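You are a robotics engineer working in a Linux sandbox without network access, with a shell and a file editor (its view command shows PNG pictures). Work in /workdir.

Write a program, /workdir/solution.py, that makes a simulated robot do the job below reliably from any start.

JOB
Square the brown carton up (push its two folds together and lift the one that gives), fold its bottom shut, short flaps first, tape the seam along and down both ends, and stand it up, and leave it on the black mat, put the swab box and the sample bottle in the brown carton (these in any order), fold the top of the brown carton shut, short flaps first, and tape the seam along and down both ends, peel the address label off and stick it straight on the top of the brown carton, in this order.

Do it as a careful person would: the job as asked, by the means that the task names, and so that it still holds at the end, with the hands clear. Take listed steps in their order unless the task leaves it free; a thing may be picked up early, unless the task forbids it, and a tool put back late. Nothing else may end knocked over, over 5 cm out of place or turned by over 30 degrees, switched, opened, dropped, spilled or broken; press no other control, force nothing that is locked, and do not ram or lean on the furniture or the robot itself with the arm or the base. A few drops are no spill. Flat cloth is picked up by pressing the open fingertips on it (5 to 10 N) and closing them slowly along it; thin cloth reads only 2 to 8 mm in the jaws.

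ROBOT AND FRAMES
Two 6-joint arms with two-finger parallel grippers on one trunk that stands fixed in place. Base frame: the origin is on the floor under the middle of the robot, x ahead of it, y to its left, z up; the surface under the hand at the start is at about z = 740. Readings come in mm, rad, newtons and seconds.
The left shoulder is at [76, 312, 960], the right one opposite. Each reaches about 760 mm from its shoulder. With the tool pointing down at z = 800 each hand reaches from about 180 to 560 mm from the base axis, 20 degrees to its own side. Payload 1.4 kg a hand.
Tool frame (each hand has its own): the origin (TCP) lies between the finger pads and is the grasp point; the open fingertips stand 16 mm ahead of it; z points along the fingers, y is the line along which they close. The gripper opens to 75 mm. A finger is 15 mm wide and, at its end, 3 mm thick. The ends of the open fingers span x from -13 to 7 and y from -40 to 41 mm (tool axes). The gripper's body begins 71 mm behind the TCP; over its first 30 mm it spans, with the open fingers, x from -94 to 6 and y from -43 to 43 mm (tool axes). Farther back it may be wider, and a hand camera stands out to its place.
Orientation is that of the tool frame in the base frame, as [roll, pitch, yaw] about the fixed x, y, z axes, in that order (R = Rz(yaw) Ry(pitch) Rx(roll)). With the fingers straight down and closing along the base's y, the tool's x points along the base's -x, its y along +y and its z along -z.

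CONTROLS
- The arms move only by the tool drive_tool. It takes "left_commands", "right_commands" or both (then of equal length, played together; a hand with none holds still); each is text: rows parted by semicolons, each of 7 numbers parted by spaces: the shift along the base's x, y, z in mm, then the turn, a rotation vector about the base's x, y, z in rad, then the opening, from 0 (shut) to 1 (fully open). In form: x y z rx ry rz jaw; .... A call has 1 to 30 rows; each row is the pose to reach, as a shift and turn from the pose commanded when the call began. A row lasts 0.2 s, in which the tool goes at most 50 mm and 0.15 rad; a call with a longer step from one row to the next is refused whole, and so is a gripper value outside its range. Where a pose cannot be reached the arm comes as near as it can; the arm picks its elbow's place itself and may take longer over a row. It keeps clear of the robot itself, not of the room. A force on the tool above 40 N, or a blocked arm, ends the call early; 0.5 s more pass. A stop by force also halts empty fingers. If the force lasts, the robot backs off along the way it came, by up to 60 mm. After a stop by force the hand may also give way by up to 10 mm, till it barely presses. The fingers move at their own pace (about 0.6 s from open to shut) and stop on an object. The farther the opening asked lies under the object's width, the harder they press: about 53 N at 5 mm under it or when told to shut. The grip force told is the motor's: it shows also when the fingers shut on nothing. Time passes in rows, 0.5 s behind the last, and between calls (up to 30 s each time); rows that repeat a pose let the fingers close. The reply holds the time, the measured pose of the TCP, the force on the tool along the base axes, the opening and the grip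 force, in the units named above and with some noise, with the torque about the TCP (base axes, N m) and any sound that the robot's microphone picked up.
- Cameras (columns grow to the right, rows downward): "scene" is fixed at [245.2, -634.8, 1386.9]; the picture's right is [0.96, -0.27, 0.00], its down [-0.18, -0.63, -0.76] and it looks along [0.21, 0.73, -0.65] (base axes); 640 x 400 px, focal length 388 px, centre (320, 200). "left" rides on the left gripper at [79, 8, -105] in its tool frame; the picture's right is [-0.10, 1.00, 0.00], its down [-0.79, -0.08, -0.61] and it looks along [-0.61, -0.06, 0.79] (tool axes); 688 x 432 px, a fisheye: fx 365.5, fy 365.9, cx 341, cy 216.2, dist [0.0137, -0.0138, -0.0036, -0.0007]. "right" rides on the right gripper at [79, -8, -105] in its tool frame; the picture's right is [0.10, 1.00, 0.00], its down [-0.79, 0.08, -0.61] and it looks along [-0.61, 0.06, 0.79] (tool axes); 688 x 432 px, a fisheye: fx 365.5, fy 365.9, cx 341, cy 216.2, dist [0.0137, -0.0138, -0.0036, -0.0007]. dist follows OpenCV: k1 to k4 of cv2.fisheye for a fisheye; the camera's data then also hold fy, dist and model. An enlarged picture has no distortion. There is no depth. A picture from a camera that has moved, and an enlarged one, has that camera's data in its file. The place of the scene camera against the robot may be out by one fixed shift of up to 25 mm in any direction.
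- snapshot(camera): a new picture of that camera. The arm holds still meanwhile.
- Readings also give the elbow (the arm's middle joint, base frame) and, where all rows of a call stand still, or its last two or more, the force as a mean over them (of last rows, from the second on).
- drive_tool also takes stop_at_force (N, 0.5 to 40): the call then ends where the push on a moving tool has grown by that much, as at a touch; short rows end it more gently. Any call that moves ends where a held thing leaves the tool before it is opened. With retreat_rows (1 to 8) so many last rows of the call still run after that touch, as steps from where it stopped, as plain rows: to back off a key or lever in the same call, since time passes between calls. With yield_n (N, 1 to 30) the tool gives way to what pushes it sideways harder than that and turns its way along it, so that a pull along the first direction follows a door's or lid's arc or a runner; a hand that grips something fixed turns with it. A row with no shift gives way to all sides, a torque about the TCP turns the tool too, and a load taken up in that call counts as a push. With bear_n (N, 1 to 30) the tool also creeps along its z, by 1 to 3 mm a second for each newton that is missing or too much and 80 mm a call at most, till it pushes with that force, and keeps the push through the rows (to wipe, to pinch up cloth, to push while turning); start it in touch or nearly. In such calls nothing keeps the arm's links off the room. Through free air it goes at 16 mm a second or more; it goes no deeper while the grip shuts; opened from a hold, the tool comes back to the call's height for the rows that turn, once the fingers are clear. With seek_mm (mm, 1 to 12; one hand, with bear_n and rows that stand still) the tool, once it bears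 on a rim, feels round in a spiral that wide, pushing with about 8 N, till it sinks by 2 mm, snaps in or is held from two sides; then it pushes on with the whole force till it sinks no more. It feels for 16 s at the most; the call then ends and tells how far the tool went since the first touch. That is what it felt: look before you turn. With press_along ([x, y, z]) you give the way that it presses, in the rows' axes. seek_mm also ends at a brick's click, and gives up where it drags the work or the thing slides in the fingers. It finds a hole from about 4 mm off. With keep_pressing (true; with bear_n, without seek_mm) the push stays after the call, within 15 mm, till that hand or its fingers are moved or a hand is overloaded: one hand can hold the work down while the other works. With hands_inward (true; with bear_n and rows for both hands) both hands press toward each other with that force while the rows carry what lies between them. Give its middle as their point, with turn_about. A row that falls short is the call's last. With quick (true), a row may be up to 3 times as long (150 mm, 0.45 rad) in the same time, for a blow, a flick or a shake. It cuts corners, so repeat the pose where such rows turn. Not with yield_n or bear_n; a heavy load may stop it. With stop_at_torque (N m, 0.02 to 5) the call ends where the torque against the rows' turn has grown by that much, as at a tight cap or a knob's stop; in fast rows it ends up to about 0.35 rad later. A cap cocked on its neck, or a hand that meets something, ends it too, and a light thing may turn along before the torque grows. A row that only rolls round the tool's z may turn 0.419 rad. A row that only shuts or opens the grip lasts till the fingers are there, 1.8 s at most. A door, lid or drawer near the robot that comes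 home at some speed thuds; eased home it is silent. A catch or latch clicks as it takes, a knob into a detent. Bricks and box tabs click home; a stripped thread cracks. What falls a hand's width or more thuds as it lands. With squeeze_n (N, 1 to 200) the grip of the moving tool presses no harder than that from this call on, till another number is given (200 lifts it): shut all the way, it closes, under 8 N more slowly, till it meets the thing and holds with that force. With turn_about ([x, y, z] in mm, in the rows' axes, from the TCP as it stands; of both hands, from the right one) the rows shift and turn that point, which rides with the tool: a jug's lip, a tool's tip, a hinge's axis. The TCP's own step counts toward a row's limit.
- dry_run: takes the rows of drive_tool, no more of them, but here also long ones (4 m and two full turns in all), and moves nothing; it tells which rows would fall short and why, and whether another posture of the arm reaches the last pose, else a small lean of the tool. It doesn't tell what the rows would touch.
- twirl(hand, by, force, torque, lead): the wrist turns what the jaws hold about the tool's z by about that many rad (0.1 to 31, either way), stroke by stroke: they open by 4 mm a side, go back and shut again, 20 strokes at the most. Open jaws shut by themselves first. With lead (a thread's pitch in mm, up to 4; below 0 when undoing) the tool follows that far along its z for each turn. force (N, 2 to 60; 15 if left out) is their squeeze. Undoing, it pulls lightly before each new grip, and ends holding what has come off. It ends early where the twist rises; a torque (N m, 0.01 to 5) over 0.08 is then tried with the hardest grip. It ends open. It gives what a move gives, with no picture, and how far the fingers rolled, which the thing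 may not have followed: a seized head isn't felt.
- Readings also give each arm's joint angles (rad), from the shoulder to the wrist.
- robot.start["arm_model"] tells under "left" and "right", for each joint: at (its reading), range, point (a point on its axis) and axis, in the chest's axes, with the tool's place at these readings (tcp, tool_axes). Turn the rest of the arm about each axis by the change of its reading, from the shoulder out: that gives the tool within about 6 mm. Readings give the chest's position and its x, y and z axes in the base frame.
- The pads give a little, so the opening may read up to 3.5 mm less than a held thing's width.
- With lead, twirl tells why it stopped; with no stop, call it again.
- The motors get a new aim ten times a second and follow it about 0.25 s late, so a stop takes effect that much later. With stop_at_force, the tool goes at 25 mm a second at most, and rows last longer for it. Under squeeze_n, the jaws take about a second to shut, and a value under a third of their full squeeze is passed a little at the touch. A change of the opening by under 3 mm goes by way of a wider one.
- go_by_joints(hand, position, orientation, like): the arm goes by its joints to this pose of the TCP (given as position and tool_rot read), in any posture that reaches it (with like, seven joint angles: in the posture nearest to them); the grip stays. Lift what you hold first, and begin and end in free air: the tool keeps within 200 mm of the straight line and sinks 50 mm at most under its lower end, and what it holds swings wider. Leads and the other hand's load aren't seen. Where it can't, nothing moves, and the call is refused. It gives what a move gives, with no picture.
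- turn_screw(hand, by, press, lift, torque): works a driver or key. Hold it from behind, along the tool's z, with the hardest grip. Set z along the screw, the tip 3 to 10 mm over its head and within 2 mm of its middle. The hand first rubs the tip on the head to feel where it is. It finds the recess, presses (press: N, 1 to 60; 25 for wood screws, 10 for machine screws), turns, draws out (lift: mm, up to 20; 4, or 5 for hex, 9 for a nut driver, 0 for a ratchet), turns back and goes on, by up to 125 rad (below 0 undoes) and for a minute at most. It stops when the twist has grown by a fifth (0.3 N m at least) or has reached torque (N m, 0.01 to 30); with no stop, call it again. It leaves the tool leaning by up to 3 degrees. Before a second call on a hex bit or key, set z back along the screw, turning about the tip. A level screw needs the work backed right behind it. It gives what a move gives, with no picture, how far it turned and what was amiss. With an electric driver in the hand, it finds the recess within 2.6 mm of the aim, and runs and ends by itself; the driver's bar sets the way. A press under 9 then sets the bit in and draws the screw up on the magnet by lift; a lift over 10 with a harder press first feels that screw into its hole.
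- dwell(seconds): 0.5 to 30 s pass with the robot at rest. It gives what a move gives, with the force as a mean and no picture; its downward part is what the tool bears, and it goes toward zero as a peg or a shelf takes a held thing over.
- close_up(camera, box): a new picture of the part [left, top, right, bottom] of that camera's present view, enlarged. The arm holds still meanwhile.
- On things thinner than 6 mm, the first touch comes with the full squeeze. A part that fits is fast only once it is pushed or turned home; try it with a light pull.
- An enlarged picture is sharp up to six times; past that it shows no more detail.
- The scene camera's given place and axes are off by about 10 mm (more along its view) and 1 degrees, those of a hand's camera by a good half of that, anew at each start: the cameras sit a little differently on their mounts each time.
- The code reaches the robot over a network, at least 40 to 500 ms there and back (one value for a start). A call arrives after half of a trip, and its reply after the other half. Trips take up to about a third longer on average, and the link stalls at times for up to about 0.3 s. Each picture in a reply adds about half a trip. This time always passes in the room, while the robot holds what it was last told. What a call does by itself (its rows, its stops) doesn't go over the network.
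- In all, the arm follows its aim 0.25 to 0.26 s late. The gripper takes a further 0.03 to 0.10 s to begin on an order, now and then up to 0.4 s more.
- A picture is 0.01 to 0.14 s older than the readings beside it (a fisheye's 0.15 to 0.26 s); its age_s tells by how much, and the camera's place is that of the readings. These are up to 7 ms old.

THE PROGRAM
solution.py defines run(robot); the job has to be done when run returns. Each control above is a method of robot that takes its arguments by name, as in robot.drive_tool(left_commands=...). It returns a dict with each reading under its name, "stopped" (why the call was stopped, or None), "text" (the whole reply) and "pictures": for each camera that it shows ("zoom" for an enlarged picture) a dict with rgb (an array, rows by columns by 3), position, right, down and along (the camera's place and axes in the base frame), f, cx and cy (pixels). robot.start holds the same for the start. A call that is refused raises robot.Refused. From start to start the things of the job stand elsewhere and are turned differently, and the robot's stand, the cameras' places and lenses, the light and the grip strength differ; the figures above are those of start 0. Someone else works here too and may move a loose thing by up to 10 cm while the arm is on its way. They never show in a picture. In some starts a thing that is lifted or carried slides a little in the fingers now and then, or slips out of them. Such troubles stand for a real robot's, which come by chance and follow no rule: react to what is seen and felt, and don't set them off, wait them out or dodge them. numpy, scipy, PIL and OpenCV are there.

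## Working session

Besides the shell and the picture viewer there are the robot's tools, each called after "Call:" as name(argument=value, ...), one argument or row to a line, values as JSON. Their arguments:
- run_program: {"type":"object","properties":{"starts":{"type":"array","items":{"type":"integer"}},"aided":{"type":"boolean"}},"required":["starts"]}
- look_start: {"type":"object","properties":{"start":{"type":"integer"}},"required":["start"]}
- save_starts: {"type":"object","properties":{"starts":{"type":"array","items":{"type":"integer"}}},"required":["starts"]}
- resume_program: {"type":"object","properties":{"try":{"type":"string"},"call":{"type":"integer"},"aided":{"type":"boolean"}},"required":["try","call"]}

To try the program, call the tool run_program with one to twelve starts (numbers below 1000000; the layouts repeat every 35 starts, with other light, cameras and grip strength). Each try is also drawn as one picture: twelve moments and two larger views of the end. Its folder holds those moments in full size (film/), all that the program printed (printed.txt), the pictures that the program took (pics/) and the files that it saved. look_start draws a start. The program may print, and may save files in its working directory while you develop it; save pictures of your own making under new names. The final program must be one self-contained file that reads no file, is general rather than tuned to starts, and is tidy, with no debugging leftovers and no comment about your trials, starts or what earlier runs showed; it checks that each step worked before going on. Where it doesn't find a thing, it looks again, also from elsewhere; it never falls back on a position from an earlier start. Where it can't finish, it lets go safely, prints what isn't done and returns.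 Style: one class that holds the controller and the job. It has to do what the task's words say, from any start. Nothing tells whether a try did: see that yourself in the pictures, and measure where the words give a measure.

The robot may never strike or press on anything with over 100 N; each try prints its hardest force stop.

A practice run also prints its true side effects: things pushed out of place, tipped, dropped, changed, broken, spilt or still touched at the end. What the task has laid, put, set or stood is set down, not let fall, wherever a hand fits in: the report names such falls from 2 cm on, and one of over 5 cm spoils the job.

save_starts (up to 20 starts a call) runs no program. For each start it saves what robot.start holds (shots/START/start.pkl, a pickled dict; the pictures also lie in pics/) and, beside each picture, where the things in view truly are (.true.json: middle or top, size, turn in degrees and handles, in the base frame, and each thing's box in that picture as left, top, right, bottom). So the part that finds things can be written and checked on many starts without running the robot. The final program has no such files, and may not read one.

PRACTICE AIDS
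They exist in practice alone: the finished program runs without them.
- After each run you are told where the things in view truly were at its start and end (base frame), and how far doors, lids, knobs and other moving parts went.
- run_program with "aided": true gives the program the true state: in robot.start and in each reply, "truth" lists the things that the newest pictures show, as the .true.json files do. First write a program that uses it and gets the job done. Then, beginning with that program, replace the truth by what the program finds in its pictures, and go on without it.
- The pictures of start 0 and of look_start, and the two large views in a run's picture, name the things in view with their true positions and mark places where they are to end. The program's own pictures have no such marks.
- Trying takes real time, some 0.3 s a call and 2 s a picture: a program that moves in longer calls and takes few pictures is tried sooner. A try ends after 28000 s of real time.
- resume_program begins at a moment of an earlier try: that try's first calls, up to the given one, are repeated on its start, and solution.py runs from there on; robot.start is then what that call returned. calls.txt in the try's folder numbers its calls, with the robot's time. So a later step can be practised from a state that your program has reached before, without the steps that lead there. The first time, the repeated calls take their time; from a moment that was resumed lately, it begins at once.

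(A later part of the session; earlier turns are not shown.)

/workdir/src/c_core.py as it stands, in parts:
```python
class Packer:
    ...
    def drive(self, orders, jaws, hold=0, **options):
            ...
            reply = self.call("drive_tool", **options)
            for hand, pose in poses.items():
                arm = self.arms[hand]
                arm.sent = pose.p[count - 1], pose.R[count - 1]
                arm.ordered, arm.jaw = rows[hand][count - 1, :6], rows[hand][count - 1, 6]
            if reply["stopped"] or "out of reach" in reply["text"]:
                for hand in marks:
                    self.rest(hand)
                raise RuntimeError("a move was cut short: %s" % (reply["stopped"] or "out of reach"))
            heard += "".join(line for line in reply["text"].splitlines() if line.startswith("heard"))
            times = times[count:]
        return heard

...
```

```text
truly, at the start (base frame, mm): brown carton middle [321.0, 80.0, 744.0], turned -84.0 degrees; black mat top [335.0, 0.0, 742.0], turned -90.0 degrees; swab box middle [353.0, 259.0, 760.0], turned -20.0 degrees; brown carton inside top [277.0, 75.0, 815.0], turned -84.0 degrees; sample bottle middle [221.0, 312.0, 777.0], turned -179.0 degrees; address label middle [526.0, 285.0, 815.0], turned -92.0 degrees; brown carton back bottom flap middle [249.0, -68.0, 753.0], turned to 0.0 degrees (shut 90.0, open 0.0); brown carton back wall middle [335.0, -59.0, 753.0], turned to 178.0 degrees (shut 90.0, open 0.0); brown carton front bottom flap middle [235.0, 71.0, 744.0], turned to 0.0 degrees (shut 90.0, open 0.0); brown carton left bottom flap middle [236.0, 101.0, 750.0], turned to 0.0 degrees (shut 90.0, open 0.0); brown carton left wall middle [318.0, 110.0, 750.0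], turned to 2.0 degrees (shut 90.0, open 0.0); brown carton back top flap middle [421.0, -50.0, 753.0], turned to 0.0 degrees (shut 90.0, open 0.0); brown carton left top flap middle [400.0, 118.0, 750.0], turned to 0.0 degrees (shut 90.0, open 0.0); brown carton front top flap middle [407.0, 89.0, 744.0], turned to 0.0 degrees (shut 90.0, open 0.0); label feeder middle [552.0, 284.0, 777.0], turned -92.0 degrees; red tape gun middle [403.0, -287.0, 769.0], turned 14.0 degrees
truly, at the end (base frame, mm): brown carton middle [452.0, -65.0, 794.0], turned -90.0 degrees; black mat top [335.0, 0.0, 742.0], turned -90.0 degrees; address label middle [379.0, -69.0, 847.0], turned 179.0 degrees; brown carton right top flap middle [379.0, -133.0, 841.0], turned to 90.6 degrees (shut 90.0, open 0.0); green tea towel middle [308.0, -476.0, 757.0]; brown carton right wall middle [380.0, -169.0, 794.0], turned to 88.2 degrees (shut 90.0, open 0.0); red tape gun middle [413.0, -290.0, 769.0], turned 14.0 degrees; brown carton back top flap middle [344.0, -69.0, 845.0], turned to 90.4 degrees (shut 90.0, open 0.0); brown carton back wall middle [308.0, -68.0, 794.0], turned to 91.8 degrees (shut 90.0, open 0.0); brown carton front top flap middle [416.0, -65.0, 845.0], turned to 90.3 degrees (shut 90.0, open 0.0); brown carton left wall middle [381.0, 35.0, 794.0], turned to 88.2 degrees (shut 90.0, open 0.0); brown carton left top flap middle [382.0, -1.0, 841.0], turned to 90.1 degrees (shut 90.0, open 0.0); label feeder middle [552.0, 284.0, 777.0], turned -92.0 degrees; red cloth middle [277.0, -662.0, 757.0]; blue cloth middle [434.0, -639.0, 757.0]
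truly, parts that move: brown carton back bottom flap turns from 90 (shut) to 0 (open) degrees: 0 at the start, 0 to 90.3 on the way, 90 at the end; brown carton back wall turns from 90 (shut) to 0 (open) degrees: 178 at the start, 45 to 178 on the way, 91.8 at the end; brown carton front bottom flap turns from 90 (shut) to 0 (open) degrees: 0 at the start, 0 to 90.4 on the way, 90 at the end; brown carton left bottom flap turns from 90 (shut) to 0 (open) degrees: 0 at the start, 0 to 150 on the way, 89.7 at the end; brown carton left wall turns from 90 (shut) to 0 (open) degrees: 2 at the start, 2 to 135 on the way, 88.2 at the end; brown carton back top flap turns from 90 (shut) to 0 (open) degrees: 0 at the start, -2.4 to 90.4 on the way, 90.4 at the end; brown carton left top flap turns from 90 (shut) to 0 (open) degrees: 0 at the start, -1.2 to 136.3 on the way, 90.1 at the end; brown carton front top flap turns from 90 (shut) to 0 (open) degrees: 0 at the start, -2.4 to 90.5 on the way, 90.3 at the end

start 105: the program ran to its end; ended at 1204 s after 518 calls; force stops 0; side effects: none; picture: runs/103_start105/film.png
truly, at the start (base frame, mm): brown carton middle [382.0, -87.0, 744.0], turned -94.0 degrees; black mat top [435.0, -50.0, 742.0], turned -90.0 degrees; swab box middle [465.0, 234.0, 760.0], turned 28.0 degrees; brown carton inside top [338.0, -84.0, 815.0], turned -94.0 degrees; sample bottle middle [322.0, 204.0, 777.0], turned -44.0 degrees; address label middle [591.0, 230.0, 815.0], turned -86.0 degrees; brown carton left bottom flap middle [302.0, -51.0, 750.0], turned to 0.0 degrees (shut 90.0, open 0.0); brown carton front bottom flap middle [296.0, -81.0, 744.0], turned to 0.0 degrees (shut 90.0, open 0.0);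 brown carton left wall middle [384.0, -57.0, 750.0], turned to 2.0 degrees (shut 90.0, open 0.0); brown carton back bottom flap middle [287.0, -221.0, 753.0], turned to 0.0 degrees (shut 90.0, open 0.0); brown carton right bottom flap middle [289.0, -251.0, 746.0], turned to -0.0 degrees (shut 90.0, open 0.0); brown carton back wall middle [373.0, -226.0, 753.0], turned to 178.0 degrees (shut 90.0, open 0.0); brown carton right wall middle [372.0, -257.0, 746.0], turned to 2.0 degrees (shut 90.0, open 0.0); brown carton left top flap middle [467.0, -62.0, 750.0], turned to 0.0 degrees (shut 90.0, open 0.0); brown carton front top flap middle [469.0, -92.0, 744.0], turned to 0.0 degrees (shut 90.0, open 0.0); brown carton back top flap middle [460.0, -232.0, 753.0], turned to 0.0 degrees (shut 90.0, open 0.0)
truly, at the end (base frame, mm): brown carton middle [512.0, -79.0, 794.0], turned -88.0 degrees; address label middle [439.0, -87.0, 847.0], turned -178.0 degrees; brown carton right top flap middle [441.0, -151.0, 841.0], turned to 90.6 degrees (shut 90.0, open 0.0); brown carton right wall middle [444.0, -187.0, 794.0], turned to 87.2 degrees (shut 90.0, open 0.0); brown carton back top flap middle [404.0, -90.0, 845.0], turned to 90.3 degrees (shut 90.0, open 0.0); brown carton back wall middle [368.0, -91.0, 794.0], turned to 92.8 degrees (shut 90.0, open 0.0); green tea towel middle [408.0, -526.0, 757.0]; red tape gun middle [507.0, -380.0, 769.0], turned 2.0 degrees; brown carton front top flap middle [476.0, -80.0, 845.0], turned to 90.3 degrees (shut 90.0, open 0.0); brown carton left top flap middle [439.0, -19.0, 841.0], turned to 90.0 degrees (shut 90.0, open 0.0); brown carton left wall middle [436.0, 17.0, 794.0], turned to 87.2 degrees (shut 90.0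, open 0.0)
truly, parts that move: brown carton left bottom flap turns from 90 (shut) to 0 (open) degrees: 0 at the start, 0 to 149.8 on the way, 89.7 at the end; brown carton front bottom flap turns from 90 (shut) to 0 (open) degrees: 0 at the start, 0 to 90.4 on the way, 90 at the end; brown carton left wall turns from 90 (shut) to 0 (open) degrees: 2 at the start, 2 to 135 on the way, 87.2 at the end; brown carton back bottom flap turns from 90 (shut) to 0 (open) degrees: 0 at the start, 0 to 90.3 on the way, 90 at the end; brown carton right bottom flap turns from 90 (shut) to 0 (open) degrees: -0 at the start, -0 to 149.8 on the way, 89.7 at the end; brown carton back wall turns from 90 (shut) to 0 (open) degrees: 178 at the start, 45 to 178 on the way, 92.8 at the end; brown carton right wall turns from 90 (shut) to 0 (open) degrees: 2 at the start, 2 to 135 on the way, 87.2 at the end; brown carton left top flap turns from 90 (shut) to 0 (open) degrees: 0 at the start, -1 to 136.4 on the way, 90 at the end

start 106: the program ran to its end; ended at 1055 s after 481 calls; force stops 0; side effects: none; picture: runs/103_start106/film.png
truly, at the start (base frame, mm): brown carton middle [370.0, -5.0, 744.0], turned -90.0 degrees; black mat top [435.0, -50.0, 742.0], turned -90.0 degrees; swab box middle [481.0, 223.0, 760.0], turned -66.0 degrees; brown carton inside top [325.0, -5.0, 815.0], turned -90.0 degrees; sample bottle middle [388.0, 245.0, 777.0], turned 81.0 degrees; address label middle [606.0, 228.0, 815.0], turned -96.0 degrees; brown carton front bottom flap middle [283.0, -5.0, 744.0], turned to 0.0 degrees (shut 90.0, open 0.0); brown carton left bottom flap middle [287.0, 25.0, 750.0], turned to 0.0 degrees (shut 90.0, open 0.0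); brown carton back bottom flap middle [283.0, -145.0, 753.0], turned to 0.0 degrees (shut 90.0, open 0.0); brown carton left wall middle [370.0, 25.0, 750.0], turned to 2.0 degrees (shut 90.0, open 0.0); brown carton back wall middle [370.0, -145.0, 753.0], turned to 178.0 degrees (shut 90.0, open 0.0); brown carton left top flap middle [452.0, 25.0, 750.0], turned to 0.0 degrees (shut 90.0, open 0.0); brown carton front top flap middle [456.0, -5.0, 744.0], turned to 0.0 degrees (shut 90.0, open 0.0); brown carton back top flap middle [456.0, -145.0, 753.0], turned to 0.0 degrees (shut 90.0, open 0.0); label feeder middle [632.0, 226.0, 777.0], turned -96.0 degrees; red tape gun middle [474.0, -350.0, 769.0], turned 12.0 degrees
truly, at the end (base frame, mm): brown carton middle [517.0, -71.0, 794.0], turned -88.0 degrees; address label middle [445.0, -74.0, 847.0], turned -178.0 degrees; brown carton right top flap middle [448.0, -142.0, 840.0], turned to 92.2 degrees (shut 90.0, open 0.0); brown carton right wall middle [450.0, -177.0, 794.0], turned to 89.1 degrees (shut 90.0, open 0.0); brown carton back top flap middle [410.0, -78.0, 845.0], turned to 90.4 degrees (shut 90.0, open 0.0); red tape gun middle [467.0, -351.0, 769.0], turned 13.0 degrees; brown carton back wall middle [374.0, -79.0, 794.0], turned to 90.9 degrees (shut 90.0, open 0.0); green tea towel middle [408.0, -526.0, 757.0]; brown carton front top flap middle [482.0, -73.0, 845.0], turned to 90.2 degrees (shut 90.0, open 0.0); brown carton left top flap middle [443.0, -9.0, 841.0], turned to 90.9 degrees (shut 90.0, open 0.0); brown carton left wall middle [441.0, 26.0, 794.0], turned to 89.1 degrees (shut 90.0, open 0.0)
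truly, parts that move: brown carton front bottom flap turns from 90 (shut) to 0 (open) degrees: 0 at the start, 0 to 90.4 on the way, 90 at the end; brown carton left bottom flap turns from 90 (shut) to 0 (open) degrees: 0 at the start, 0 to 150.4 on the way, 89.7 at the end; brown carton back bottom flap turns from 90 (shut) to 0 (open) degrees: 0 at the start, 0 to 90.4 on the way, 90 at the end; brown carton left wall turns from 90 (shut) to 0 (open) degrees: 2 at the start, 2 to 135 on the way, 89.1 at the end; brown carton back wall turns from 90 (shut) to 0 (open) degrees: 178 at the start, 45 to 178 on the way, 90.9 at the end; brown carton left top flap turns from 90 (shut) to 0 (open) degrees: 0 at the start, -1.5 to 136.4 on the way, 90.9 at the end; brown carton front top flap turns from 90 (shut) to 0 (open) degrees: 0 at the start, -2.2 to 90.5 on the way, 90.2 at the end; brown carton back top flap turns from 90 (shut) to 0 (open) degrees: 0 at the start, -0.6 to 90.6 on the way, 90.4 at the end

start 108: the program ran to its end; ended at 776 s after 324 calls; force stops 0; side effects: none; picture: runs/103_start108/film.png
truly, at the start (base frame, mm): brown carton middle [380.0, 70.0, 744.0], turned -90.0 degrees; black mat top [385.0, 0.0, 742.0], turned -90.0 degrees; swab box middle [307.0, 259.0, 760.0], turned 50.0 degrees; brown carton inside top [335.0, 70.0, 815.0], turned -90.0 degrees; sample bottle middle [425.0, 329.0, 777.0], turned 29.0 degrees; address label middle [540.0, 275.0, 815.0], turned -90.0 degrees; brown carton back bottom flap middle [294.0, -70.0, 753.0], turned to 0.0 degrees (shut 90.0, open 0.0); brown carton right bottom flap middle [298.0, -100.0, 746.0], turned to -0.0 degrees (shut 90.0, open 0.0); brown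 carton front bottom flap middle [294.0, 70.0, 744.0], turned to 0.0 degrees (shut 90.0, open 0.0); brown carton back wall middle [380.0, -70.0, 753.0], turned to 178.0 degrees (shut 90.0, open 0.0); brown carton left bottom flap middle [298.0, 100.0, 750.0], turned to 0.0 degrees (shut 90.0, open 0.0); brown carton right wall middle [380.0, -100.0, 746.0], turned to 2.0 degrees (shut 90.0, open 0.0); brown carton left wall middle [380.0, 100.0, 750.0], turned to 2.0 degrees (shut 90.0, open 0.0); brown carton back top flap middle [466.0, -70.0, 753.0], turned to 0.0 degrees (shut 90.0, open 0.0); brown carton right top flap middle [462.0, -100.0, 746.0], turned to -0.0 degrees (shut 90.0, open 0.0); brown carton front top flap middle [466.0, 70.0, 744.0], turned to 0.0 degrees (shut 90.0, open 0.0)
truly, at the end (base frame, mm): brown carton middle [385.0, -61.0, 863.0], turned -83.0 degrees; black mat top [385.0, 0.0, 742.0], turned -90.0 degrees; swab box middle [307.0, 259.0, 760.0], turned 50.0 degrees; brown carton inside top [457.0, -53.0, 908.0], turned -83.0 degrees; sample bottle middle [425.0, 329.0, 777.0], turned 29.0 degrees; address label middle [540.0, 275.0, 815.0], turned -90.0 degrees; red tape gun middle [217.0, -213.0, 769.0], turned -48.0 degrees; green tea towel middle [358.0, -476.0, 757.0]; brown carton right wall middle [469.0, -157.0, 863.0], turned to 87.2 degrees (shut 90.0, open 0.0); brown carton right bottom flap middle [467.0, -122.0, 910.0], turned to 90.3 degrees (shut 90.0, open 0.0); brown carton front bottom flap middle [414.0, -58.0, 936.0], turned to 52.4 degrees (shut 90.0, open 0.0); brown carton right top flap middle [469.0, -157.0, 781.0], turned to 0.3 degrees (shut 90.0, open 0.0); brown carton front top flap middle [385.0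, -62.0, 777.0], turned to -0.3 degrees (shut 90.0, open 0.0); brown carton left wall middle [445.0, 45.0, 863.0], turned to 87.2 degrees (shut 90.0, open 0.0); brown carton back bottom flap middle [501.0, -54.0, 936.0], turned to 52.4 degrees (shut 90.0, open 0.0); brown carton left bottom flap middle [448.0, 9.0, 910.0], turned to 90.7 degrees (shut 90.0, open 0.0)
truly, parts that move: brown carton back bottom flap turns from 90 (shut) to 0 (open) degrees: 0 at the start, 0 to 90.3 on the way, 52.4 at the end; brown carton right bottom flap turns from 90 (shut) to 0 (open) degrees: -0 at the start, -0.3 to 151.3 on the way, 90.3 at the end; brown carton front bottom flap turns from 90 (shut) to 0 (open) degrees: 0 at the start, 0 to 90.4 on the way, 52.4 at the end; brown carton back wall turns from 90 (shut) to 0 (open) degrees: 178 at the start, 45 to 178 on the way, 92.8 at the end; brown carton left bottom flap turns from 90 (shut) to 0 (open) degrees: 0 at the start, -0.2 to 151.9 on the way, 90.7 at the end; brown carton right wall turns from 90 (shut) to 0 (open) degrees: 2 at the start, 2 to 135 on the way, 87.2 at the end; brown carton left wall turns from 90 (shut) to 0 (open) degrees: 2 at the start, 2 to 135 on the way, 87.2 at the end; brown carton back top flap turns from 90 (shut) to 0 (open) degrees: 0 at the start, -0.7 to 2.6 on the way, 1 at the end

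start 109: the program ran to its end; ended at 1073 s after 487 calls; force stops 0; side effects: none; picture: runs/103_start109/film.png
truly, at the start (base frame, mm): brown carton middle [435.0, -67.0, 744.0], turned -32.0 degrees; black mat top [435.0, -50.0, 742.0], turned -90.0 degrees; swab box middle [457.0, 215.0, 760.0], turned 145.0 degrees; brown carton inside top [412.0, -105.0, 815.0], turned -32.0 degrees; sample bottle middle [325.0, 238.0, 777.0], turned 128.0 degrees; address label middle [610.0, 200.0, 815.0], turned -69.0 degrees; brown carton left bottom flap middle [366.0, -121.0, 750.0], turned to 0.0 degrees (shut 90.0, open 0.0); brown carton front bottom flap middle [390.0, -140.0, 744.0], turned to 0.0 degrees (shut 90.0, open 0.0); brown carton left wall middle [410.0, -51.0, 750.0], turned to 2.0 degrees (shut 90.0, open 0.0); brown carton left top flap middle [453.0, 19.0, 750.0], turned to 0.0 degrees (shut 90.0, open 0.0); brown carton back bottom flap middle [509.0, -214.0, 753.0], turned to 0.0 degrees (shut 90.0, open 0.0); brown carton front top flap middle [481.0, 7.0, 744.0], turned to 0.0 degrees (shut 90.0, open 0.0); brown carton back wall middle [554.0, -140.0, 753.0], turned to 178.0 degrees (shut 90.0, open 0.0); red tape gun middle [458.0, -343.0, 769.0], turned 10.0 degrees; brown carton back top flap middle [600.0, -67.0, 753.0], turned to 0.0 degrees (shut 90.0, open 0.0)
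truly, at the end (base frame, mm): brown carton middle [508.0, -55.0, 794.0], turned -86.0 degrees; address label middle [436.0, -66.0, 847.0], turned -177.0 degrees; brown carton right top flap middle [440.0, -128.0, 841.0], turned to 90.5 degrees (shut 90.0, open 0.0); red tape gun middle [446.0, -354.0, 769.0], turned 16.0 degrees; brown carton right wall middle [443.0, -164.0, 794.0], turned to 88.0 degrees (shut 90.0, open 0.0); brown carton back top flap middle [401.0, -66.0, 845.0], turned to 90.3 degrees (shut 90.0, open 0.0); brown carton back wall middle [365.0, -69.0, 794.0], turned to 92.0 degrees (shut 90.0, open 0.0); green tea towel middle [408.0, -526.0, 757.0]; brown carton front top flap middle [473.0, -57.0, 845.0], turned to 90.3 degrees (shut 90.0, open 0.0); brown carton left wall middle [430.0, 40.0, 794.0], turned to 88.0 degrees (shut 90.0, open 0.0); brown carton left top flap middle [434.0, 4.0, 841.0], turned to 90.0 degrees (shut 90.0, open 0.0)
truly, parts that move: brown carton left bottom flap turns from 90 (shut) to 0 (open) degrees: 0 at the start, 0 to 151.7 on the way, 89.7 at the end; brown carton front bottom flap turns from 90 (shut) to 0 (open) degrees: 0 at the start, 0 to 90.4 on the way, 90 at the end; brown carton left wall turns from 90 (shut) to 0 (open) degrees: 2 at the start, 2 to 135 on the way, 88 at the end; brown carton left top flap turns from 90 (shut) to 0 (open) degrees: 0 at the start, 0 to 136.4 on the way, 90 at the end; brown carton back bottom flap turns from 90 (shut) to 0 (open) degrees: 0 at the start, 0 to 90.4 on the way, 90 at the end; brown carton front top flap turns from 90 (shut) to 0 (open) degrees: 0 at the start, -2.7 to 90.4 on the way, 90.3 at the end; brown carton back wall turns from 90 (shut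) to 0 (open) degrees: 178 at the start, 45 to 178 on the way, 92 at the end; brown carton back top flap turns from 90 (shut) to 0 (open) degrees: 0 at the start, 0 to 90.4 on the way, 90.3 at the end

start 112: the program ran to its end; ended at 1093 s after 484 calls; force stops 0; side effects: none; picture: runs/103_start112/film.png
truly, at the start (base frame, mm): brown carton middle [402.0, -6.0, 744.0], turned -91.0 degrees; black mat top [385.0, 0.0, 742.0], turned -90.0 degrees; swab box middle [379.0, 278.0, 760.0], turned 112.0 degrees; brown carton inside top [357.0, -5.0, 815.0], turned -91.0 degrees; sample bottle middle [251.0, 243.0, 777.0], turned -80.0 degrees; address label middle [564.0, 248.0, 815.0], turned -73.0 degrees; brown carton front bottom flap middle [316.0, -4.0, 744.0], turned to 0.0 degrees (shut 90.0, open 0.0); brown carton left bottom flap middle [320.0, 26.0, 750.0], turned to 0.0 degrees (shut 90.0, open 0.0); brown carton back bottom flap middle [313.0, -144.0, 753.0], turned to 0.0 degrees (shut 90.0, open 0.0); brown carton left wall middle [403.0, 24.0, 750.0], turned to 2.0 degrees (shut 90.0, open 0.0); brown carton back wall middle [400.0, -146.0, 753.0], turned to 178.0 degrees (shut 90.0, open 0.0); brown carton left top flap middle [485.0, 23.0, 750.0], turned to 0.0 degrees (shut 90.0, open 0.0); brown carton front top flap middle [488.0, -7.0, 744.0], turned to 0.0 degrees (shut 90.0, open 0.0); brown carton back top flap middle [486.0, -147.0, 753.0], turned to 0.0 degrees (shut 90.0, open 0.0); label feeder middle [588.0, 256.0, 777.0], turned -73.0 degrees; red tape gun middle [466.0, -333.0, 769.0], turned 0.0 degrees
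truly, at the end (base frame, mm): brown carton middle [513.0, -59.0, 794.0], turned -85.0 degrees; black mat top [385.0, 0.0, 742.0], turned -90.0 degrees; address label middle [441.0, -70.0, 847.0], turned -173.0 degrees; green tea towel middle [358.0, -476.0, 757.0]; brown carton right top flap middle [447.0, -135.0, 841.0], turned to 90.7 degrees (shut 90.0, open 0.0); brown carton right wall middle [452.0, -171.0, 794.0], turned to 87.2 degrees (shut 90.0, open 0.0); brown carton back top flap middle [407.0, -76.0, 845.0], turned to 90.3 degrees (shut 90.0, open 0.0); red tape gun middle [466.0, -332.0, 769.0], turned 1.0 degrees; brown carton back wall middle [371.0, -79.0, 794.0], turned to 92.8 degrees (shut 90.0, open 0.0); brown carton front top flap middle [478.0, -63.0, 845.0], turned to 90.3 degrees (shut 90.0, open 0.0); brown carton left wall middle [433.0, 32.0, 794.0], turned to 87.2 degrees (shut 90.0, open 0.0); brown carton left top flap middle [438.0, -3.0, 841.0], turned to 90.0 degrees (shut 90.0, open 0.0); red cloth middle [327.0, -662.0, 757.0]; label feeder middle [588.0, 256.0, 777.0], turned -73.0 degrees
truly, parts that move: brown carton front bottom flap turns from 90 (shut) to 0 (open) degrees: 0 at the start, 0 to 90.4 on the way, 90 at the end; brown carton left bottom flap turns from 90 (shut) to 0 (open) degrees: 0 at the start, 0 to 148.6 on the way, 89.7 at the end; brown carton back bottom flap turns from 90 (shut) to 0 (open) degrees: 0 at the start, 0 to 90.3 on the way, 90 at the end; brown carton left wall turns from 90 (shut) to 0 (open) degrees: 2 at the start, 2 to 135 on the way, 87.2 at the end; brown carton back wall turns from 90 (shut) to 0 (open) degrees: 178 at the start, 45 to 178 on the way, 92.8 at the end; brown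 carton left top flap turns from 90 (shut) to 0 (open) degrees: 0 at the start, -1.4 to 136.5 on the way, 90 at the end; brown carton front top flap turns from 90 (shut) to 0 (open) degrees: 0 at the start, -2.2 to 90.4 on the way, 90.3 at the end; brown carton back top flap turns from 90 (shut) to 0 (open) degrees: 0 at the start, 0 to 90.4 on the way, 90.3 at the end

start 113: the program ran to its end; ended at 1100 s after 528 calls; force stops 1, the hardest at 41 N; side effects: none; picture: runs/103_start113/film.png
truly, at the start (base frame, mm): brown carton middle [430.0, 70.0, 744.0], turned -90.0 degrees; black mat top [435.0, 0.0, 742.0], turned -90.0 degrees; swab box middle [503.0, 287.0, 760.0], turned 88.0 degrees; brown carton inside top [385.0, 70.0, 815.0], turned -90.0 degrees; sample bottle middle [363.0, 324.0, 777.0], turned 83.0 degrees; address label middle [590.0, 275.0, 815.0], turned -90.0 degrees; brown carton back bottom flap middle [344.0, -70.0, 753.0], turned to 0.0 degrees (shut 90.0, open 0.0); brown carton right bottom flap middle [348.0, -100.0, 746.0], turned to -0.0 degrees (shut 90.0, open 0.0); brown carton front bottom flap middle [344.0, 70.0, 744.0], turned to 0.0 degrees (shut 90.0, open 0.0); brown carton left bottom flap middle [348.0, 100.0, 750.0], turned to 0.0 degrees (shut 90.0, open 0.0); brown carton back wall middle [430.0, -70.0, 753.0], turned to 178.0 degrees (shut 90.0, open 0.0); brown carton right wall middle [430.0, -100.0, 746.0], turned to 2.0 degrees (shut 90.0, open 0.0); brown carton left wall middle [430.0, 100.0, 750.0], turned to 2.0 degrees (shut 90.0, open 0.0); brown carton back top flap middle [516.0, -70.0, 753.0], turned to 0.0 degrees (shut 90.0, open 0.0); brown carton front top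 flap middle [516.0, 70.0, 744.0], turned to 0.0 degrees (shut 90.0, open 0.0); brown carton left top flap middle [512.0, 100.0, 750.0], turned to 0.0 degrees (shut 90.0, open 0.0)
truly, at the end (base frame, mm): brown carton middle [516.0, -74.0, 794.0], turned -88.0 degrees; address label middle [445.0, -79.0, 847.0], turned -177.0 degrees; brown carton right top flap middle [446.0, -143.0, 841.0], turned to 90.0 degrees (shut 90.0, open 0.0); green tea towel middle [408.0, -476.0, 757.0]; brown carton right wall middle [448.0, -179.0, 794.0], turned to 89.4 degrees (shut 90.0, open 0.0); brown carton back top flap middle [408.0, -79.0, 845.0], turned to 90.3 degrees (shut 90.0, open 0.0); red tape gun middle [463.0, -294.0, 769.0], turned 11.0 degrees; brown carton back wall middle [373.0, -80.0, 794.0], turned to 90.6 degrees (shut 90.0, open 0.0); brown carton front top flap middle [480.0, -75.0, 845.0], turned to 90.3 degrees (shut 90.0, open 0.0); brown carton left top flap middle [442.0, -11.0, 841.0], turned to 90.0 degrees (shut 90.0, open 0.0); brown carton left wall middle [441.0, 25.0, 794.0], turned to 89.4 degrees (shut 90.0, open 0.0); red cloth middle [377.0, -662.0, 757.0]; label feeder middle [616.0, 275.0, 777.0], turned -90.0 degrees
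truly, parts that move: brown carton back bottom flap turns from 90 (shut) to 0 (open) degrees: 0 at the start, 0 to 90.4 on the way, 90 at the end; brown carton right bottom flap turns from 90 (shut) to 0 (open) degrees: -0 at the start, -0 to 151.9 on the way, 89.7 at the end; brown carton front bottom flap turns from 90 (shut) to 0 (open) degrees: 0 at the start, 0 to 90.4 on the way, 90 at the end; brown carton left bottom flap turns from 90 (shut) to 0 (open) degrees: 0 at the start, 0 to 151.4 on the way, 89.7 at the end; brown carton back wall turns from 90 (shut) to 0 (open) degrees: 178 at the start, 45 to 178 on the way, 90.6 at the end; brown carton right wall turns from 90 (shut) to 0 (open) degrees: 2 at the start, 2 to 135 on the way, 89.4 at the end; brown carton left wall turns from 90 (shut) to 0 (open) degrees: 2 at the start, 2 to 135 on the way, 89.4 at the end; brown carton back top flap turns from 90 (shut) to 0 (open) degrees: 0 at the start, 0 to 90.4 on the way, 90.3 at the end

start 114: the program ran to its end; ended at 873 s after 446 calls; force stops 0; side effects: none; picture: runs/103_start114/film.png
truly, at the start (base frame, mm): brown carton middle [437.0, -39.0, 744.0], turned -91.0 degrees; black mat top [435.0, -50.0, 742.0], turned -90.0 degrees; swab box middle [478.0, 220.0, 760.0], turned -127.0 degrees; brown carton inside top [392.0, -38.0, 815.0], turned -91.0 degrees; sample bottle middle [366.0, 220.0, 777.0], turned 110.0 degrees; address label middle [590.0, 225.0, 815.0], turned -90.0 degrees; brown carton back bottom flap middle [348.0, -177.0, 753.0], turned to 0.0 degrees (shut 90.0, open 0.0); brown carton front bottom flap middle [351.0, -37.0, 744.0], turned to 0.0 degrees (shut 90.0, open 0.0); brown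 carton left bottom flap middle [355.0, -7.0, 750.0], turned to 0.0 degrees (shut 90.0, open 0.0); brown carton back wall middle [435.0, -179.0, 753.0], turned to 178.0 degrees (shut 90.0, open 0.0); brown carton left wall middle [438.0, -9.0, 750.0], turned to 2.0 degrees (shut 90.0, open 0.0); brown carton back top flap middle [521.0, -180.0, 753.0], turned to 0.0 degrees (shut 90.0, open 0.0); brown carton front top flap middle [523.0, -40.0, 744.0], turned to 0.0 degrees (shut 90.0, open 0.0); brown carton left top flap middle [520.0, -10.0, 750.0], turned to 0.0 degrees (shut 90.0, open 0.0); red tape gun middle [464.0, -348.0, 769.0], turned 11.0 degrees
truly, at the end (base frame, mm): brown carton middle [543.0, -30.0, 794.0], turned -85.0 degrees; black mat top [435.0, -50.0, 742.0], turned -90.0 degrees; swab box middle [498.0, -24.0, 769.0], turned -87.0 degrees; sample bottle middle [364.0, 219.0, 777.0], turned 110.0 degrees; address label middle [590.0, 225.0, 815.0], turned -90.0 degrees; brown carton right top flap middle [481.0, -138.0, 877.0], turned to -1.1 degrees (shut 90.0, open 0.0); red tape gun middle [461.0, -356.0, 769.0], turned 14.0 degrees; brown carton back top flap middle [400.0, -41.0, 881.0], turned to 1.2 degrees (shut 90.0, open 0.0); green tea towel middle [408.0, -526.0, 757.0]; brown carton left top flap middle [461.0, 66.0, 877.0], turned to 0.1 degrees (shut 90.0, open 0.0); brown carton right wall middle [480.0, -137.0, 794.0], turned to 91.1 degrees (shut 90.0, open 0.0); brown carton back wall middle [399.0, -41.0, 794.0], turned to 88.9 degrees (shut 90.0, open 0.0); brown carton left wall middle [461.0, 66.0, 794.0], turned to 91.1 degrees (shut 90.0, open 0.0); brown carton right bottom flap middle [478.0, -102.0, 748.0],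 turned to 90.0 degrees (shut 90.0, open 0.0); brown carton back bottom flap middle [435.0, -38.0, 744.0], turned to 90.1 degrees (shut 90.0, open 0.0)
truly, parts that move: brown carton back bottom flap turns from 90 (shut) to 0 (open) degrees: 0 at the start, 0 to 90.4 on the way, 90.1 at the end; brown carton front bottom flap turns from 90 (shut) to 0 (open) degrees: 0 at the start, 0 to 90.4 on the way, 90.3 at the end; brown carton left bottom flap turns from 90 (shut) to 0 (open) degrees: 0 at the start, -0.2 to 151.1 on the way, 90 at the end; brown carton back wall turns from 90 (shut) to 0 (open) degrees: 178 at the start, 45 to 178 on the way, 88.9 at the end; brown carton left wall turns from 90 (shut) to 0 (open) degrees: 2 at the start, 2 to 135 on the way, 91.1 at the end; brown carton back top flap turns from 90 (shut) to 0 (open) degrees: 0 at the start, -0.3 to 3.2 on the way, 1.2 at the end; brown carton front top flap turns from 90 (shut) to 0 (open) degrees: 0 at the start, -2.5 to 0.6 on the way, -0.6 at the end; brown carton left top flap turns from 90 (shut) to 0 (open) degrees: 0 at the start, 0 to 0.3 on the way, 0.1 at the end

start 115: the program ran to its end; ended at 1007 s after 479 calls; force stops 0; side effects: none; picture: runs/103_start115/film.png
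truly, at the start (base frame, mm): brown carton middle [456.0, 59.0, 744.0], turned -69.0 degrees; black mat top [485.0, 0.0, 742.0], turned -90.0 degrees; swab box middle [549.0, 243.0, 760.0], turned 3.0 degrees; brown carton inside top [414.0, 43.0, 815.0], turned -69.0 degrees; sample bottle middle [382.0, 289.0, 777.0], turned 124.0 degrees; address label middle [653.0, 289.0, 815.0], turned -90.0 degrees; brown carton front bottom flap middle [375.0, 28.0, 744.0], turned to 0.0 degrees (shut 90.0, open 0.0); brown carton left bottom flap middle [368.0, 58.0, 750.0], turned to 0.0 degrees (shut 90.0, open 0.0); brown carton back bottom flap middle [425.0, -102.0, 753.0], turned to 0.0 degrees (shut 90.0, open 0.0); brown carton right bottom flap middle [440.0, -129.0, 746.0], turned to -0.0 degrees (shut 90.0, open 0.0); brown carton left wall middle [445.0, 87.0, 750.0], turned to 2.0 degrees (shut 90.0, open 0.0); brown carton back wall middle [506.0, -71.0, 753.0], turned to 178.0 degrees (shut 90.0, open 0.0); brown carton right wall middle [517.0, -100.0, 746.0], turned to 2.0 degrees (shut 90.0, open 0.0); brown carton left top flap middle [522.0, 117.0, 750.0], turned to 0.0 degrees (shut 90.0, open 0.0); brown carton front top flap middle [536.0, 90.0, 744.0], turned to 0.0 degrees (shut 90.0, open 0.0); brown carton back top flap middle [587.0, -40.0, 753.0], turned to 0.0 degrees (shut 90.0, open 0.0)
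truly, at the end (base frame, mm): brown carton middle [385.0, -23.0, 863.0], turned -91.0 degrees; swab box middle [482.0, 306.0, 760.0], turned -59.0 degrees; brown carton inside top [457.0, -24.0, 908.0], turned -91.0 degrees; sample bottle middle [382.0, 289.0, 777.0], turned 124.0 degrees; address label middle [653.0, 289.0, 815.0], turned -90.0 degrees; brown carton right wall middle [456.0, -128.0, 863.0], turned to 88.0 degrees (shut 90.0, open 0.0); brown carton right bottom flap middle [457.0, -92.0, 910.0], turned to 89.5 degrees (shut 90.0, open 0.0); brown carton front bottom flap middle [409.0, -23.0, 940.0], turned to 42.3 degrees (shut 90.0, open 0.0); green tea towel middle [458.0, -476.0, 757.0]; brown carton left wall middle [458.0, 76.0, 863.0], turned to 88.0 degrees (shut 90.0, open 0.0); brown carton right top flap middle [455.0, -127.0, 781.0], turned to 0.9 degrees (shut 90.0, open 0.0); brown carton left bottom flap middle [457.0, 40.0, 910.0], turned to 89.2 degrees (shut 90.0, open 0.0); red tape gun middle [532.0, -294.0, 769.0], turned 13.0 degrees; brown carton front top flap middle [386.0, -23.0, 777.0], turned to 1.4 degrees (shut 90.0, open 0.0); brown carton left top flap middle [458.0, 76.0, 781.0], turned to -0.1 degrees (shut 90.0, open 0.0); brown carton back bottom flap middle [510.0, -29.0, 944.0], turned to 32.6 degrees (shut 90.0, open 0.0)
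truly, parts that move: brown carton front bottom flap turns from 90 (shut) to 0 (open) degrees: 0 at the start, 0 to 76.7 on the way, 42.3 at the end; brown carton left bottom flap turns from 90 (shut) to 0 (open) degrees: 0 at the start, 0 to 150.7 on the way, 89.2 at the end; brown carton back bottom flap turns from 90 (shut) to 0 (open) degrees: 0 at the start, 0 to 76.1 on the way, 32.6 at the end; brown carton right bottom flap turns from 90 (shut) to 0 (open) degrees: -0 at the start, -0 to 151.4 on the way, 89.5 at the end; brown carton left wall turns from 90 (shut) to 0 (open) degrees: 2 at the start, 2 to 135 on the way, 88 at the end; brown carton back wall turns from 90 (shut) to 0 (open) degrees: 178 at the start, 45 to 178 on the way, 92 at the end; brown carton right wall turns from 90 (shut) to 0 (open) degrees: 2 at the start, 2 to 135 on the way, 88 at the end; brown carton left top flap turns from 90 (shut) to 0 (open) degrees: 0 at the start, -0.1 to 5.4 on the way, -0.1 at the end
```

```bash
cd /workdir; G='TROUBLE|END|Not done|leant|stopped' W=200 N=9 ./logs | grep -v hardest | sed 's/C[=~].*//; s/; the commanded.*//; s/RuntimeError//; s/<_d[a-z]*//g' | cut -c1-150
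```

```text
== 103_start105
END calls 518 cpu 68 time 1203.8 troubles 0 MB 279
== 103_start106
END calls 481 cpu 62 time 1054.5 troubles 0 MB 279
== 103_start108
TROUBLE pick<take_gun<tape<close ('there is no room to grip the gun')
TROUBLE drive<travel<peer<look<pick<stage_gun<take_gun<tape<close ('a move was cut short: out of reach')
TROUBLE drive<travel<peer<look<locate<pick<stage_gun<take_gun<tape<close ('a move was cut short: out of reach')
TROUBLE drive<travel<peer<look<locate<pick<stage_gun<take_gun<tape<close ('a move was cut short: out of reach')
TROUBLE pick<take_gun<tape<close ('there is no room to grip the gun')
TROUBLE drive<move<reach<pick<stage_gun<return_gun<give_up ('a move was cut short: out of reach')
Not done: fold and tape the long bottom flaps; stand the carton up; put the swab box in; put the sample bottle in; slide the carton back; fold the sho
TROUBLE drive<move<withdraw ('a move was cut short: out of reach')
END calls 324 cpu 72 time 775.9 troubles 7 MB 277
== 103_start109
END calls 487 cpu 69 time 1072.6 troubles 0 MB 281
== 103_start111
END calls 540 cpu 85 time 1205.5 troubles 0 MB 279
== 103_start112
END calls 484 cpu 64 time 1092.6 troubles 0 MB 276
== 103_start113
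   [32] stopped in row 2 (left hand): the force on the tool passed its limit at 41 N (the readings are from after the stop)
TROUBLE drive<move<reach<pick<fetch<make_room ('a move was cut short: stopped in row 2 (left hand): the force on the tool passed its limit at 41 N (th
END calls 528 cpu 76 time 1100.4 troubles 1 MB 280
== 103_start114
TROUBLE travel<stow ('the left hand cannot reach its next pose')
TROUBLE travel<stow ('the left hand cannot reach its next pose')
TROUBLE travel<stow ('the left hand cannot reach its next pose')
TROUBLE travel<stow ('the left hand cannot reach its next pose')
TROUBLE travel<stow ('the left hand cannot reach its next pose')
Not done: put the sample bottle in; slide the carton back; fold the short top flaps; fold and tape the long top flaps; leave the carton on the mat; pu
END calls 446 cpu 60 time 872.6 troubles 5 MB 279
== 103_start115
TROUBLE drive<move<roll<tape_up<tape<close ('a move was cut short: stopped in row 1 (left hand): the held thing left the tool
TROUBLE drive<travel<put<put_away ('a move was cut short: out of reach')
TROUBLE move<reach<pick<take_gun<tape<close ('the right hand cannot reach [ 393. -335.  802.]')
TROUBLE tape_up<tape<close ('the tape does not stick')
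   [355] stopped in row 3 (left hand): the held thing left the tool
TROUBLE drive<move<withdraw ('a move was cut short: stopped in row 3 (left hand): the held thing left the tool
TROUBLE tape_up<tape<close ('the tape does not stick')
Not done: fold and tape the long bottom flaps; stand the carton up; put the swab box in; put the sample bottle in; slide the carton back; fold the sho
END calls 479 cpu 61 time 1006.5 troubles 8 MB 280
== 103_start121
TROUBLE travel<stow ('the left hand cannot reach its next pose')
TROUBLE travel<stow ('the left hand cannot reach its next pose')
TROUBLE travel<stow ('the left hand cannot reach its next pose')
   [357] stopped in row 1 (left hand): the held thing left the tool
TROUBLE drive<move<withdraw ('a move was cut short: stopped in row 1 (left hand): the held thing left the tool
TROUBLE travel<stow ('the left hand cannot reach its next pose')
TROUBLE travel<stow ('the left hand cannot reach its next pose')
Not done: put the sample bottle in; slide the carton back; fold the short top flaps; fold and tape the long top flaps; leave the carton on the mat; pu
END calls 452 cpu 50 time 845.0 troubles 6 MB 281
== 103_start136
   [519] stopped in row 2 (left hand): the held thing left the tool
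TROUBLE drive<peel<label ('a move was cut short: stopped in row 2 (left hand): the held thing left the tool
END calls 565 cpu 82 time 1252.2 troubles 1 MB 281
== 103_start137
TROUBLE travel<stow ('the left hand cannot reach its next pose')
TROUBLE travel<stow ('the left hand cannot reach its next pose')
TROUBLE travel<stow ('the left hand cannot reach its next pose')
TROUBLE travel<stow ('the left hand cannot reach its next pose')
TROUBLE travel<stow ('the left hand cannot reach its next pose')
Not done: put the sample bottle in; slide the carton back; fold the short top flaps; fold and tape the long top flaps; leave the carton on the mat; pu
END calls 423 cpu 47 time 778.0 troubles 5 MB 281
```

```bash
cd /workdir; awk '/DONE 8/{f=1} f' runs/103_start114/log.txt | cut -c1-150 | sed 's/C[=~].*//' | head -24
```

```text
DONE 8 put the swab box in call 296 time 666.8
296 plan bottle False (-14 10 0.0 0.0) 51
296 plan bottle False (-15 10 0.0 0.0) 51
298 locate bottle (366 214 -1.1) (-4 0.5 0.0) 0.9 1.0 
300 locate bottle (366 213 -1.1) (-0.1 -0.5 0.0) 0.9 1.0 
303 grip bottle 37 51 l(368 213 801) F(-1 1 1) r(209 -336 979) F(-1 0 0) 
304 plan (10 34) -9
TROUBLE travel<_dtravel<stow RuntimeError('the left hand cannot reach its next pose')
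318 put bottle (366 213 -1.1) l(356 216 869) F(0 0 -1) r(209 -336 979) F(0 0 1) 
320 plan bottle False (-15 10 0.0 0.0) 51
321 plan bottle False (-15 10 0.0 0.0) 51
323 locate bottle (365 213 -1.1) (-0.7 0.2 0.0) 0.9 1.0 
325 locate bottle (365 213 -1.1) (-0.4 -0.5 0.0) 0.9 1.0 
328 grip bottle 37 51 l(366 213 800) F(0 0 0) r(210 -336 978) F(0 -1 -1) 
329 plan (10 34) -9
TROUBLE travel<_dtravel<stow RuntimeError('the left hand cannot reach its next pose')
343 put bottle (365 213 -1.1) l(354 216 867) F(-1 0 -2) r(210 -336 978) F(1 -1 0) 
345 plan bottle False (-15 10 0.0 0.0) 51
346 plan bottle False (-15 10 0.0 0.0) 51
348 locate bottle (365 213 -1.1) (-0.5 -0.2 0.0) 0.9 1.0 
350 locate bottle (364 212 -1.1) (-0.5 -0.8 0.0) 0.9 1.0 
353 grip bottle 37 51 l(365 211 800) F(-1 0 1) r(210 -336 978) F(1 -1 0) 
354 plan (10 34) -9
TROUBLE travel<_dtravel<stow RuntimeError('the left hand cannot reach its next pose')
```

```bash
cd /workdir; for s in 103_start114 103_start137 103_start121 103_start105 103_start115 101_start82; do echo == $s; awk '/DONE 6/{f=1} /DONE 9/{f=0} f' runs/$s/log.txt | grep -E "plan \(|see |inside|down" | cut -c1-150 | sed -E 's/ t[0-9]+ .*//' | head -12; done
```

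```text
== 103_start114
256 plan (446 -43 1.4) 25
260 see (461 -72 2.4) 0 (611 554) (0.9 0.9) C=[390 -77 863] y-86
260 plan (446 -43 1.4) (25 10) 31
271 see (465 -47 4) 0 (595 526) (0.9 0.9) C=[537 -39 794] y-86
280 plan (22 37) 10
291 down (-0.1 0.7 -2.6) l(493 -45 776) F(2 -4 4) r(209 -335 979) F(0 0 0) C=[536 -42 794] y-85
296 inside (465 -47 4) 5167 C=[536 -42 794] y-85
304 plan (10 34) -9
329 plan (10 34) -9
354 plan (10 34) -9
379 plan (10 34) -9
404 plan (10 34) -9
== 103_start137
227 plan (450 -41 1.9) 25
231 see (471 -80 2.1) 0 (561 477) (0.9 1.0) C=[398 -80 863] y-84
231 plan (450 -41 1.9) (25 10) 49
243 see (475 -44 1.5) 0 (670 612) (0.9 0.9) C=[544 -37 794] y-87
254 plan (22 36) 10
265 down (-0.3 0.1 -5) l(503 -42 778) F(-1 0 3) r(217 -338 979) F(0 0 0) C=[544 -37 794] y-87
270 inside (475 -44 1.5) 5164 C=[545 -37 794] y-87
279 plan (10 32) -24
305 plan (10 32) -25
330 plan (10 32) -24
356 plan (10 32) -25
381 plan (10 32) -24
== 103_start121
226 plan (458 -45 -1.5) 14
230 see (487 -81 4) 0 (604 538) (0.9 0.9) C=[416 -79 863] y-87
230 plan (458 -45 -1.5) (25 13) 12
241 see (474 -49 -4) 0 (634 571) (0.9 1.0) C=[544 -49 794] y-95
253 plan (14 27) 25
267 down (-6 -13 -6) l(506 -28 783) F(-4 4 9) r(240 -324 981) F(0 0 0) C=[544 -49 794] y-95
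272 inside (474 -49 -4) 5063 C=[544 -50 794] y-95
283 plan (452 170 0.0) 25
303 plan (10 31) -29
329 plan (10 31) -29
356 plan (10 31) -29
385 plan (10 31) -29
== 103_start105
240 plan (449 -33 5) 25
244 see (464 -72 6) 0 (668 605) (0.9 0.9) C=[392 -77 863] y-86
244 plan (449 -33 5) (25 10) 47
256 see (460 -32 4) 0 (717 615) (0.9 0.9) C=[530 -20 794] y-86
265 plan (20 35) 25
278 down (-1.1 -0.8 -1.2) l(489 -27 774) F(1 -3 3) r(246 -322 981) F(0 1 -1) C=[530 -18 794] y-86
283 inside (460 -32 4) 6103 C=[530 -19 794] y-86
292 plan (10 34) 25
303 down (0.8 -0.5 -0.7) l(426 -34 809) F(-2 2 -2) r(246 -322 981) F(-1 0 0) C=[530 -19 794] y-86
308 inside (460 -32 4) 1193 C=[530 -19 794] y-86
== 103_start115
== 101_start82
234 plan (446 -43 3) 25
238 see (466 -76 4) 0 (478 442) (0.9 1.0) C=[394 -76 863] y-87
238 plan (446 -43 3) (25 10) 39
249 see (443 -47 3.0) 0 (807 756) (1.0 1.0) C=[514 -36 794] y-88
258 plan (18 34) 25
270 down (0.9 -0.3 -0.4) l(469 -44 773) F(-3 3 2) r(235 -335 981) F(0 1 1) C=[515 -37 794] y-89
275 inside (443 -47 3.0) 4778 C=[514 -38 794] y-88
283 plan (10 33) 25
294 down (0.1 -0.7 -1.8) l(409 -48 810) F(-5 4 2) r(235 -335 981) F(0 0 1) C=[514 -38 794] y-88
299 inside (443 -47 3.0) 1415 C=[514 -38 794] y-88
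```

```bash
cd /workdir; sed -n '1,200p' runs/103_start108/log.txt | grep -v -E "fold |near |arc |carry " | sed 's/C[=~].*//' | cut -c1-330 | head -75
```

```text
DONE 0 survey the table call 25 time 52.0
mat(7 -4 -0.7) flat(4 2.9 0.6) apex (0.5 -3 -16 -4) (31 2.0 23 1.0) gun(7 6 0.7) box(2.3 5 0.1) bottle(4 8 -0.0) label(4 7 0.9)
25 plan box False (0.0 0.7 0.0 12) 12
25 plan bottle False (-79 6 0.0 0.0) 12
DONE 1 make room call 25 time 52.0
29 lying_tube (389 68 0.3) 0.0 
29 site (386 50 -6) 16 (389 68 0.3) 5
29 drag (389 -2.3 0.3) (379 -17 -7) 10 12
38 lying_tube (387 56 -7) 2.1 
38 site (383 48 -6) 15 (387 56 -7) 13
42 floor -36 11 (30 28) (0.0 2.0) (7429 7481) l(363 181 742) F(1 1 7) r(318 -202 742) F(-1 -1 11) 
48 touch 339 l(362 159 745) F(1 10 -1) r(325 -178 750) F(0 -11 -2) 
49 lift l(360 152 787) F(2 24 2) r(325 -175 753) F(-3 -24 1) 
50 rock 323 -0.4 l(364 159 746) F(1 11 -2) r(326 -152 829) F(-2 -11 3) 
56 over l(356 158 795) F(2 10 -11) r(337 15 877) F(-2 -12 27) 
57 off l(365 175 743) F(-1 0 0) r(333 -58 889) F(0 3 10) 
61 lying_tube (375 5 -11) 83 
DONE 2 square the carton up call 61 time 147.9
61 plan site (459 -75 6 165) 29
61 plan site (459 -74 6 165) 29
62 plan gun grip 0 (0.0 0.0) 46
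64 locate gun (423 -300 10) (-1.2 -4 -0.3) 1.0 0.8 
66 locate gun (422 -299 11) (-0.8 0.4 0.9) 0.9 0.9 
69 grip gun 22 46 l(236 332 982) F(0 0 0) r(349 -329 750) F(-1 0 0) 
70 plan ((302 -290 46) 14) ((343 -250 -42) 21)
82 put gun (343 -250 -42) l(236 332 982) F(0 -1 0) r(274 -213 819) F(1 0 -2) 
DONE 3 lay the tape gun ready call 82 time 184.7
86 lying_tube (370 8 -12) 81 
86 plan (459 -75 6) (14 10) 18
97 standing_tube (441 -73 -12) 96 
97 plan (26) 15
100 true 2 l(468 25 946) F(3 -1 0) r(425 -173 948) F(1 0 0) 
101 true 3 l(468 26 947) F(-2 2 1) r(425 -174 948) F(-1 0 0) 
102 true 4 l(454 27 948) F(-2 2 -2) r(475 -177 948) F(-3 0 0) 
103 true 6 l(455 27 946) F(2 0 1) r(475 -175 947) F(2 0 0) 
104 true 7 l(455 27 1000) F(-6 4 -4) r(476 -175 1000) F(-4 0 -2) 
108 standing_tube (456 -71 8) 88 
DONE 4 stand the carton on end call 108 time 255.0
112 see (454 -68 8) 0 (714 640 620 594 566 544) (0.9 0.9) 
112 plan 16 (12)
125 off l(423 4 995) F(-5 3 -3) r(444 -145 996) F(-2 -1 -2) 
129 see (453 -66 7) 1 (484 585 533 518 465 487) (0.8 0.9) 
129 plan right (0.0 29 39 5) 16
129 plan left (0.0 48 35 -1.5) 13
145 off l(437 -68 999) F(-1 0 -3) r(471 -65 999) F(-1 0 -2) 
150 see (454 -67 0.5) 4 (465 504 552 577 624 610) (1.0 0.8) 
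150 plan (459 -75 6) (25 10) 41
162 see (464 -63 6) 0 (583) (0.9 0.9) 
166 locate gun (347 -249 -41) (3 1.6 1.1) 0.8 1.0 
168 locate gun (348 -248 -41) (2.4 -0.8 0.2) 0.7 1.0 
171 grip gun 22 21 l(237 333 980) F(0 0 0) r(297 -228 750) F(1 1 0) 
176 held gun (0.0 0.0 0.0) (-1.8 1.1 27 -41) 0.8 
189 put gun (343 -250 -42) l(409 -87 1060) F(0 -1 1) r(293 -229 971) F(0 1 -2) 
192 locate gun (360 -293 -41) (17 -43 1.2) 0.3 1.0 
192 locate gun (306 -274 -212) (-37 -24 -171) 0.3 0.0 
192 locate gun (364 -278 -30) (21 -27 12) 0.3 1.0 
194 locate gun (294 -255 -32) (-50 -5 10) 0.2 1.0 
194 locate gun (461 -373 61) (118 -123 103) 0.0 0.0 
194 locate gun (319 -249 -80) (-25 1.4 -38) 0.1 0.7 
196 locate gun (290 -253 -31) (-53 -2.9 11) 0.6 1.0 
196 locate gun (283 -298 92) (-60 -47 134) 0.7 0.0 
196 locate gun (316 -248 -23) (-28 1.9 19) 0.5 1.0 
199 locate gun (268 -262 -45) (-48 -14 -22) 0.8 0.7 
202 locate gun (243 -241 -46) (-25 21 -1.2) 0.6 1.1 
202 locate gun (235 -264 -8) (-33 -2.3 38) 0.4 0.3 
202 locate gun (243 -242 -46) (-24 20 -1.2) 0.6 1.1 
TROUBLE pick<take_gun<tape<close RuntimeError('there is no room to grip the gun')
211 see (465 -59 6) 4 (518 550 572 617 640 612) (1.0 0.9) 
213 plan gun grip 0 (-52 0.0) -9
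213 plan gun grip 180 (7 0.0) -37
213 plan gun grip 0 (-42 -4) -9
213 plan gun grip 180 (15 25) -28
   [214] right hand out of reach, approached as far as the arm can: row 7 (row 7: the arm would meet the robot's body; short by 6.0 mm and 0.017 rad) (10 -22 118 74 -0.2 0.2) (-22 -20 131 50 64 56) (10 -22 118 74 -0.1 0.0) (-17 -47 146 67 23 64)
TROUBLE drive<_ddrive<travel<_dtravel<peer<look<pick<stage_gun<take_gun<tape<close RuntimeError('a move was cut short: out of reach')
224 see (464 -59 6) 4 (531 564 590 604 636 613) (1.0 0.9) 
```

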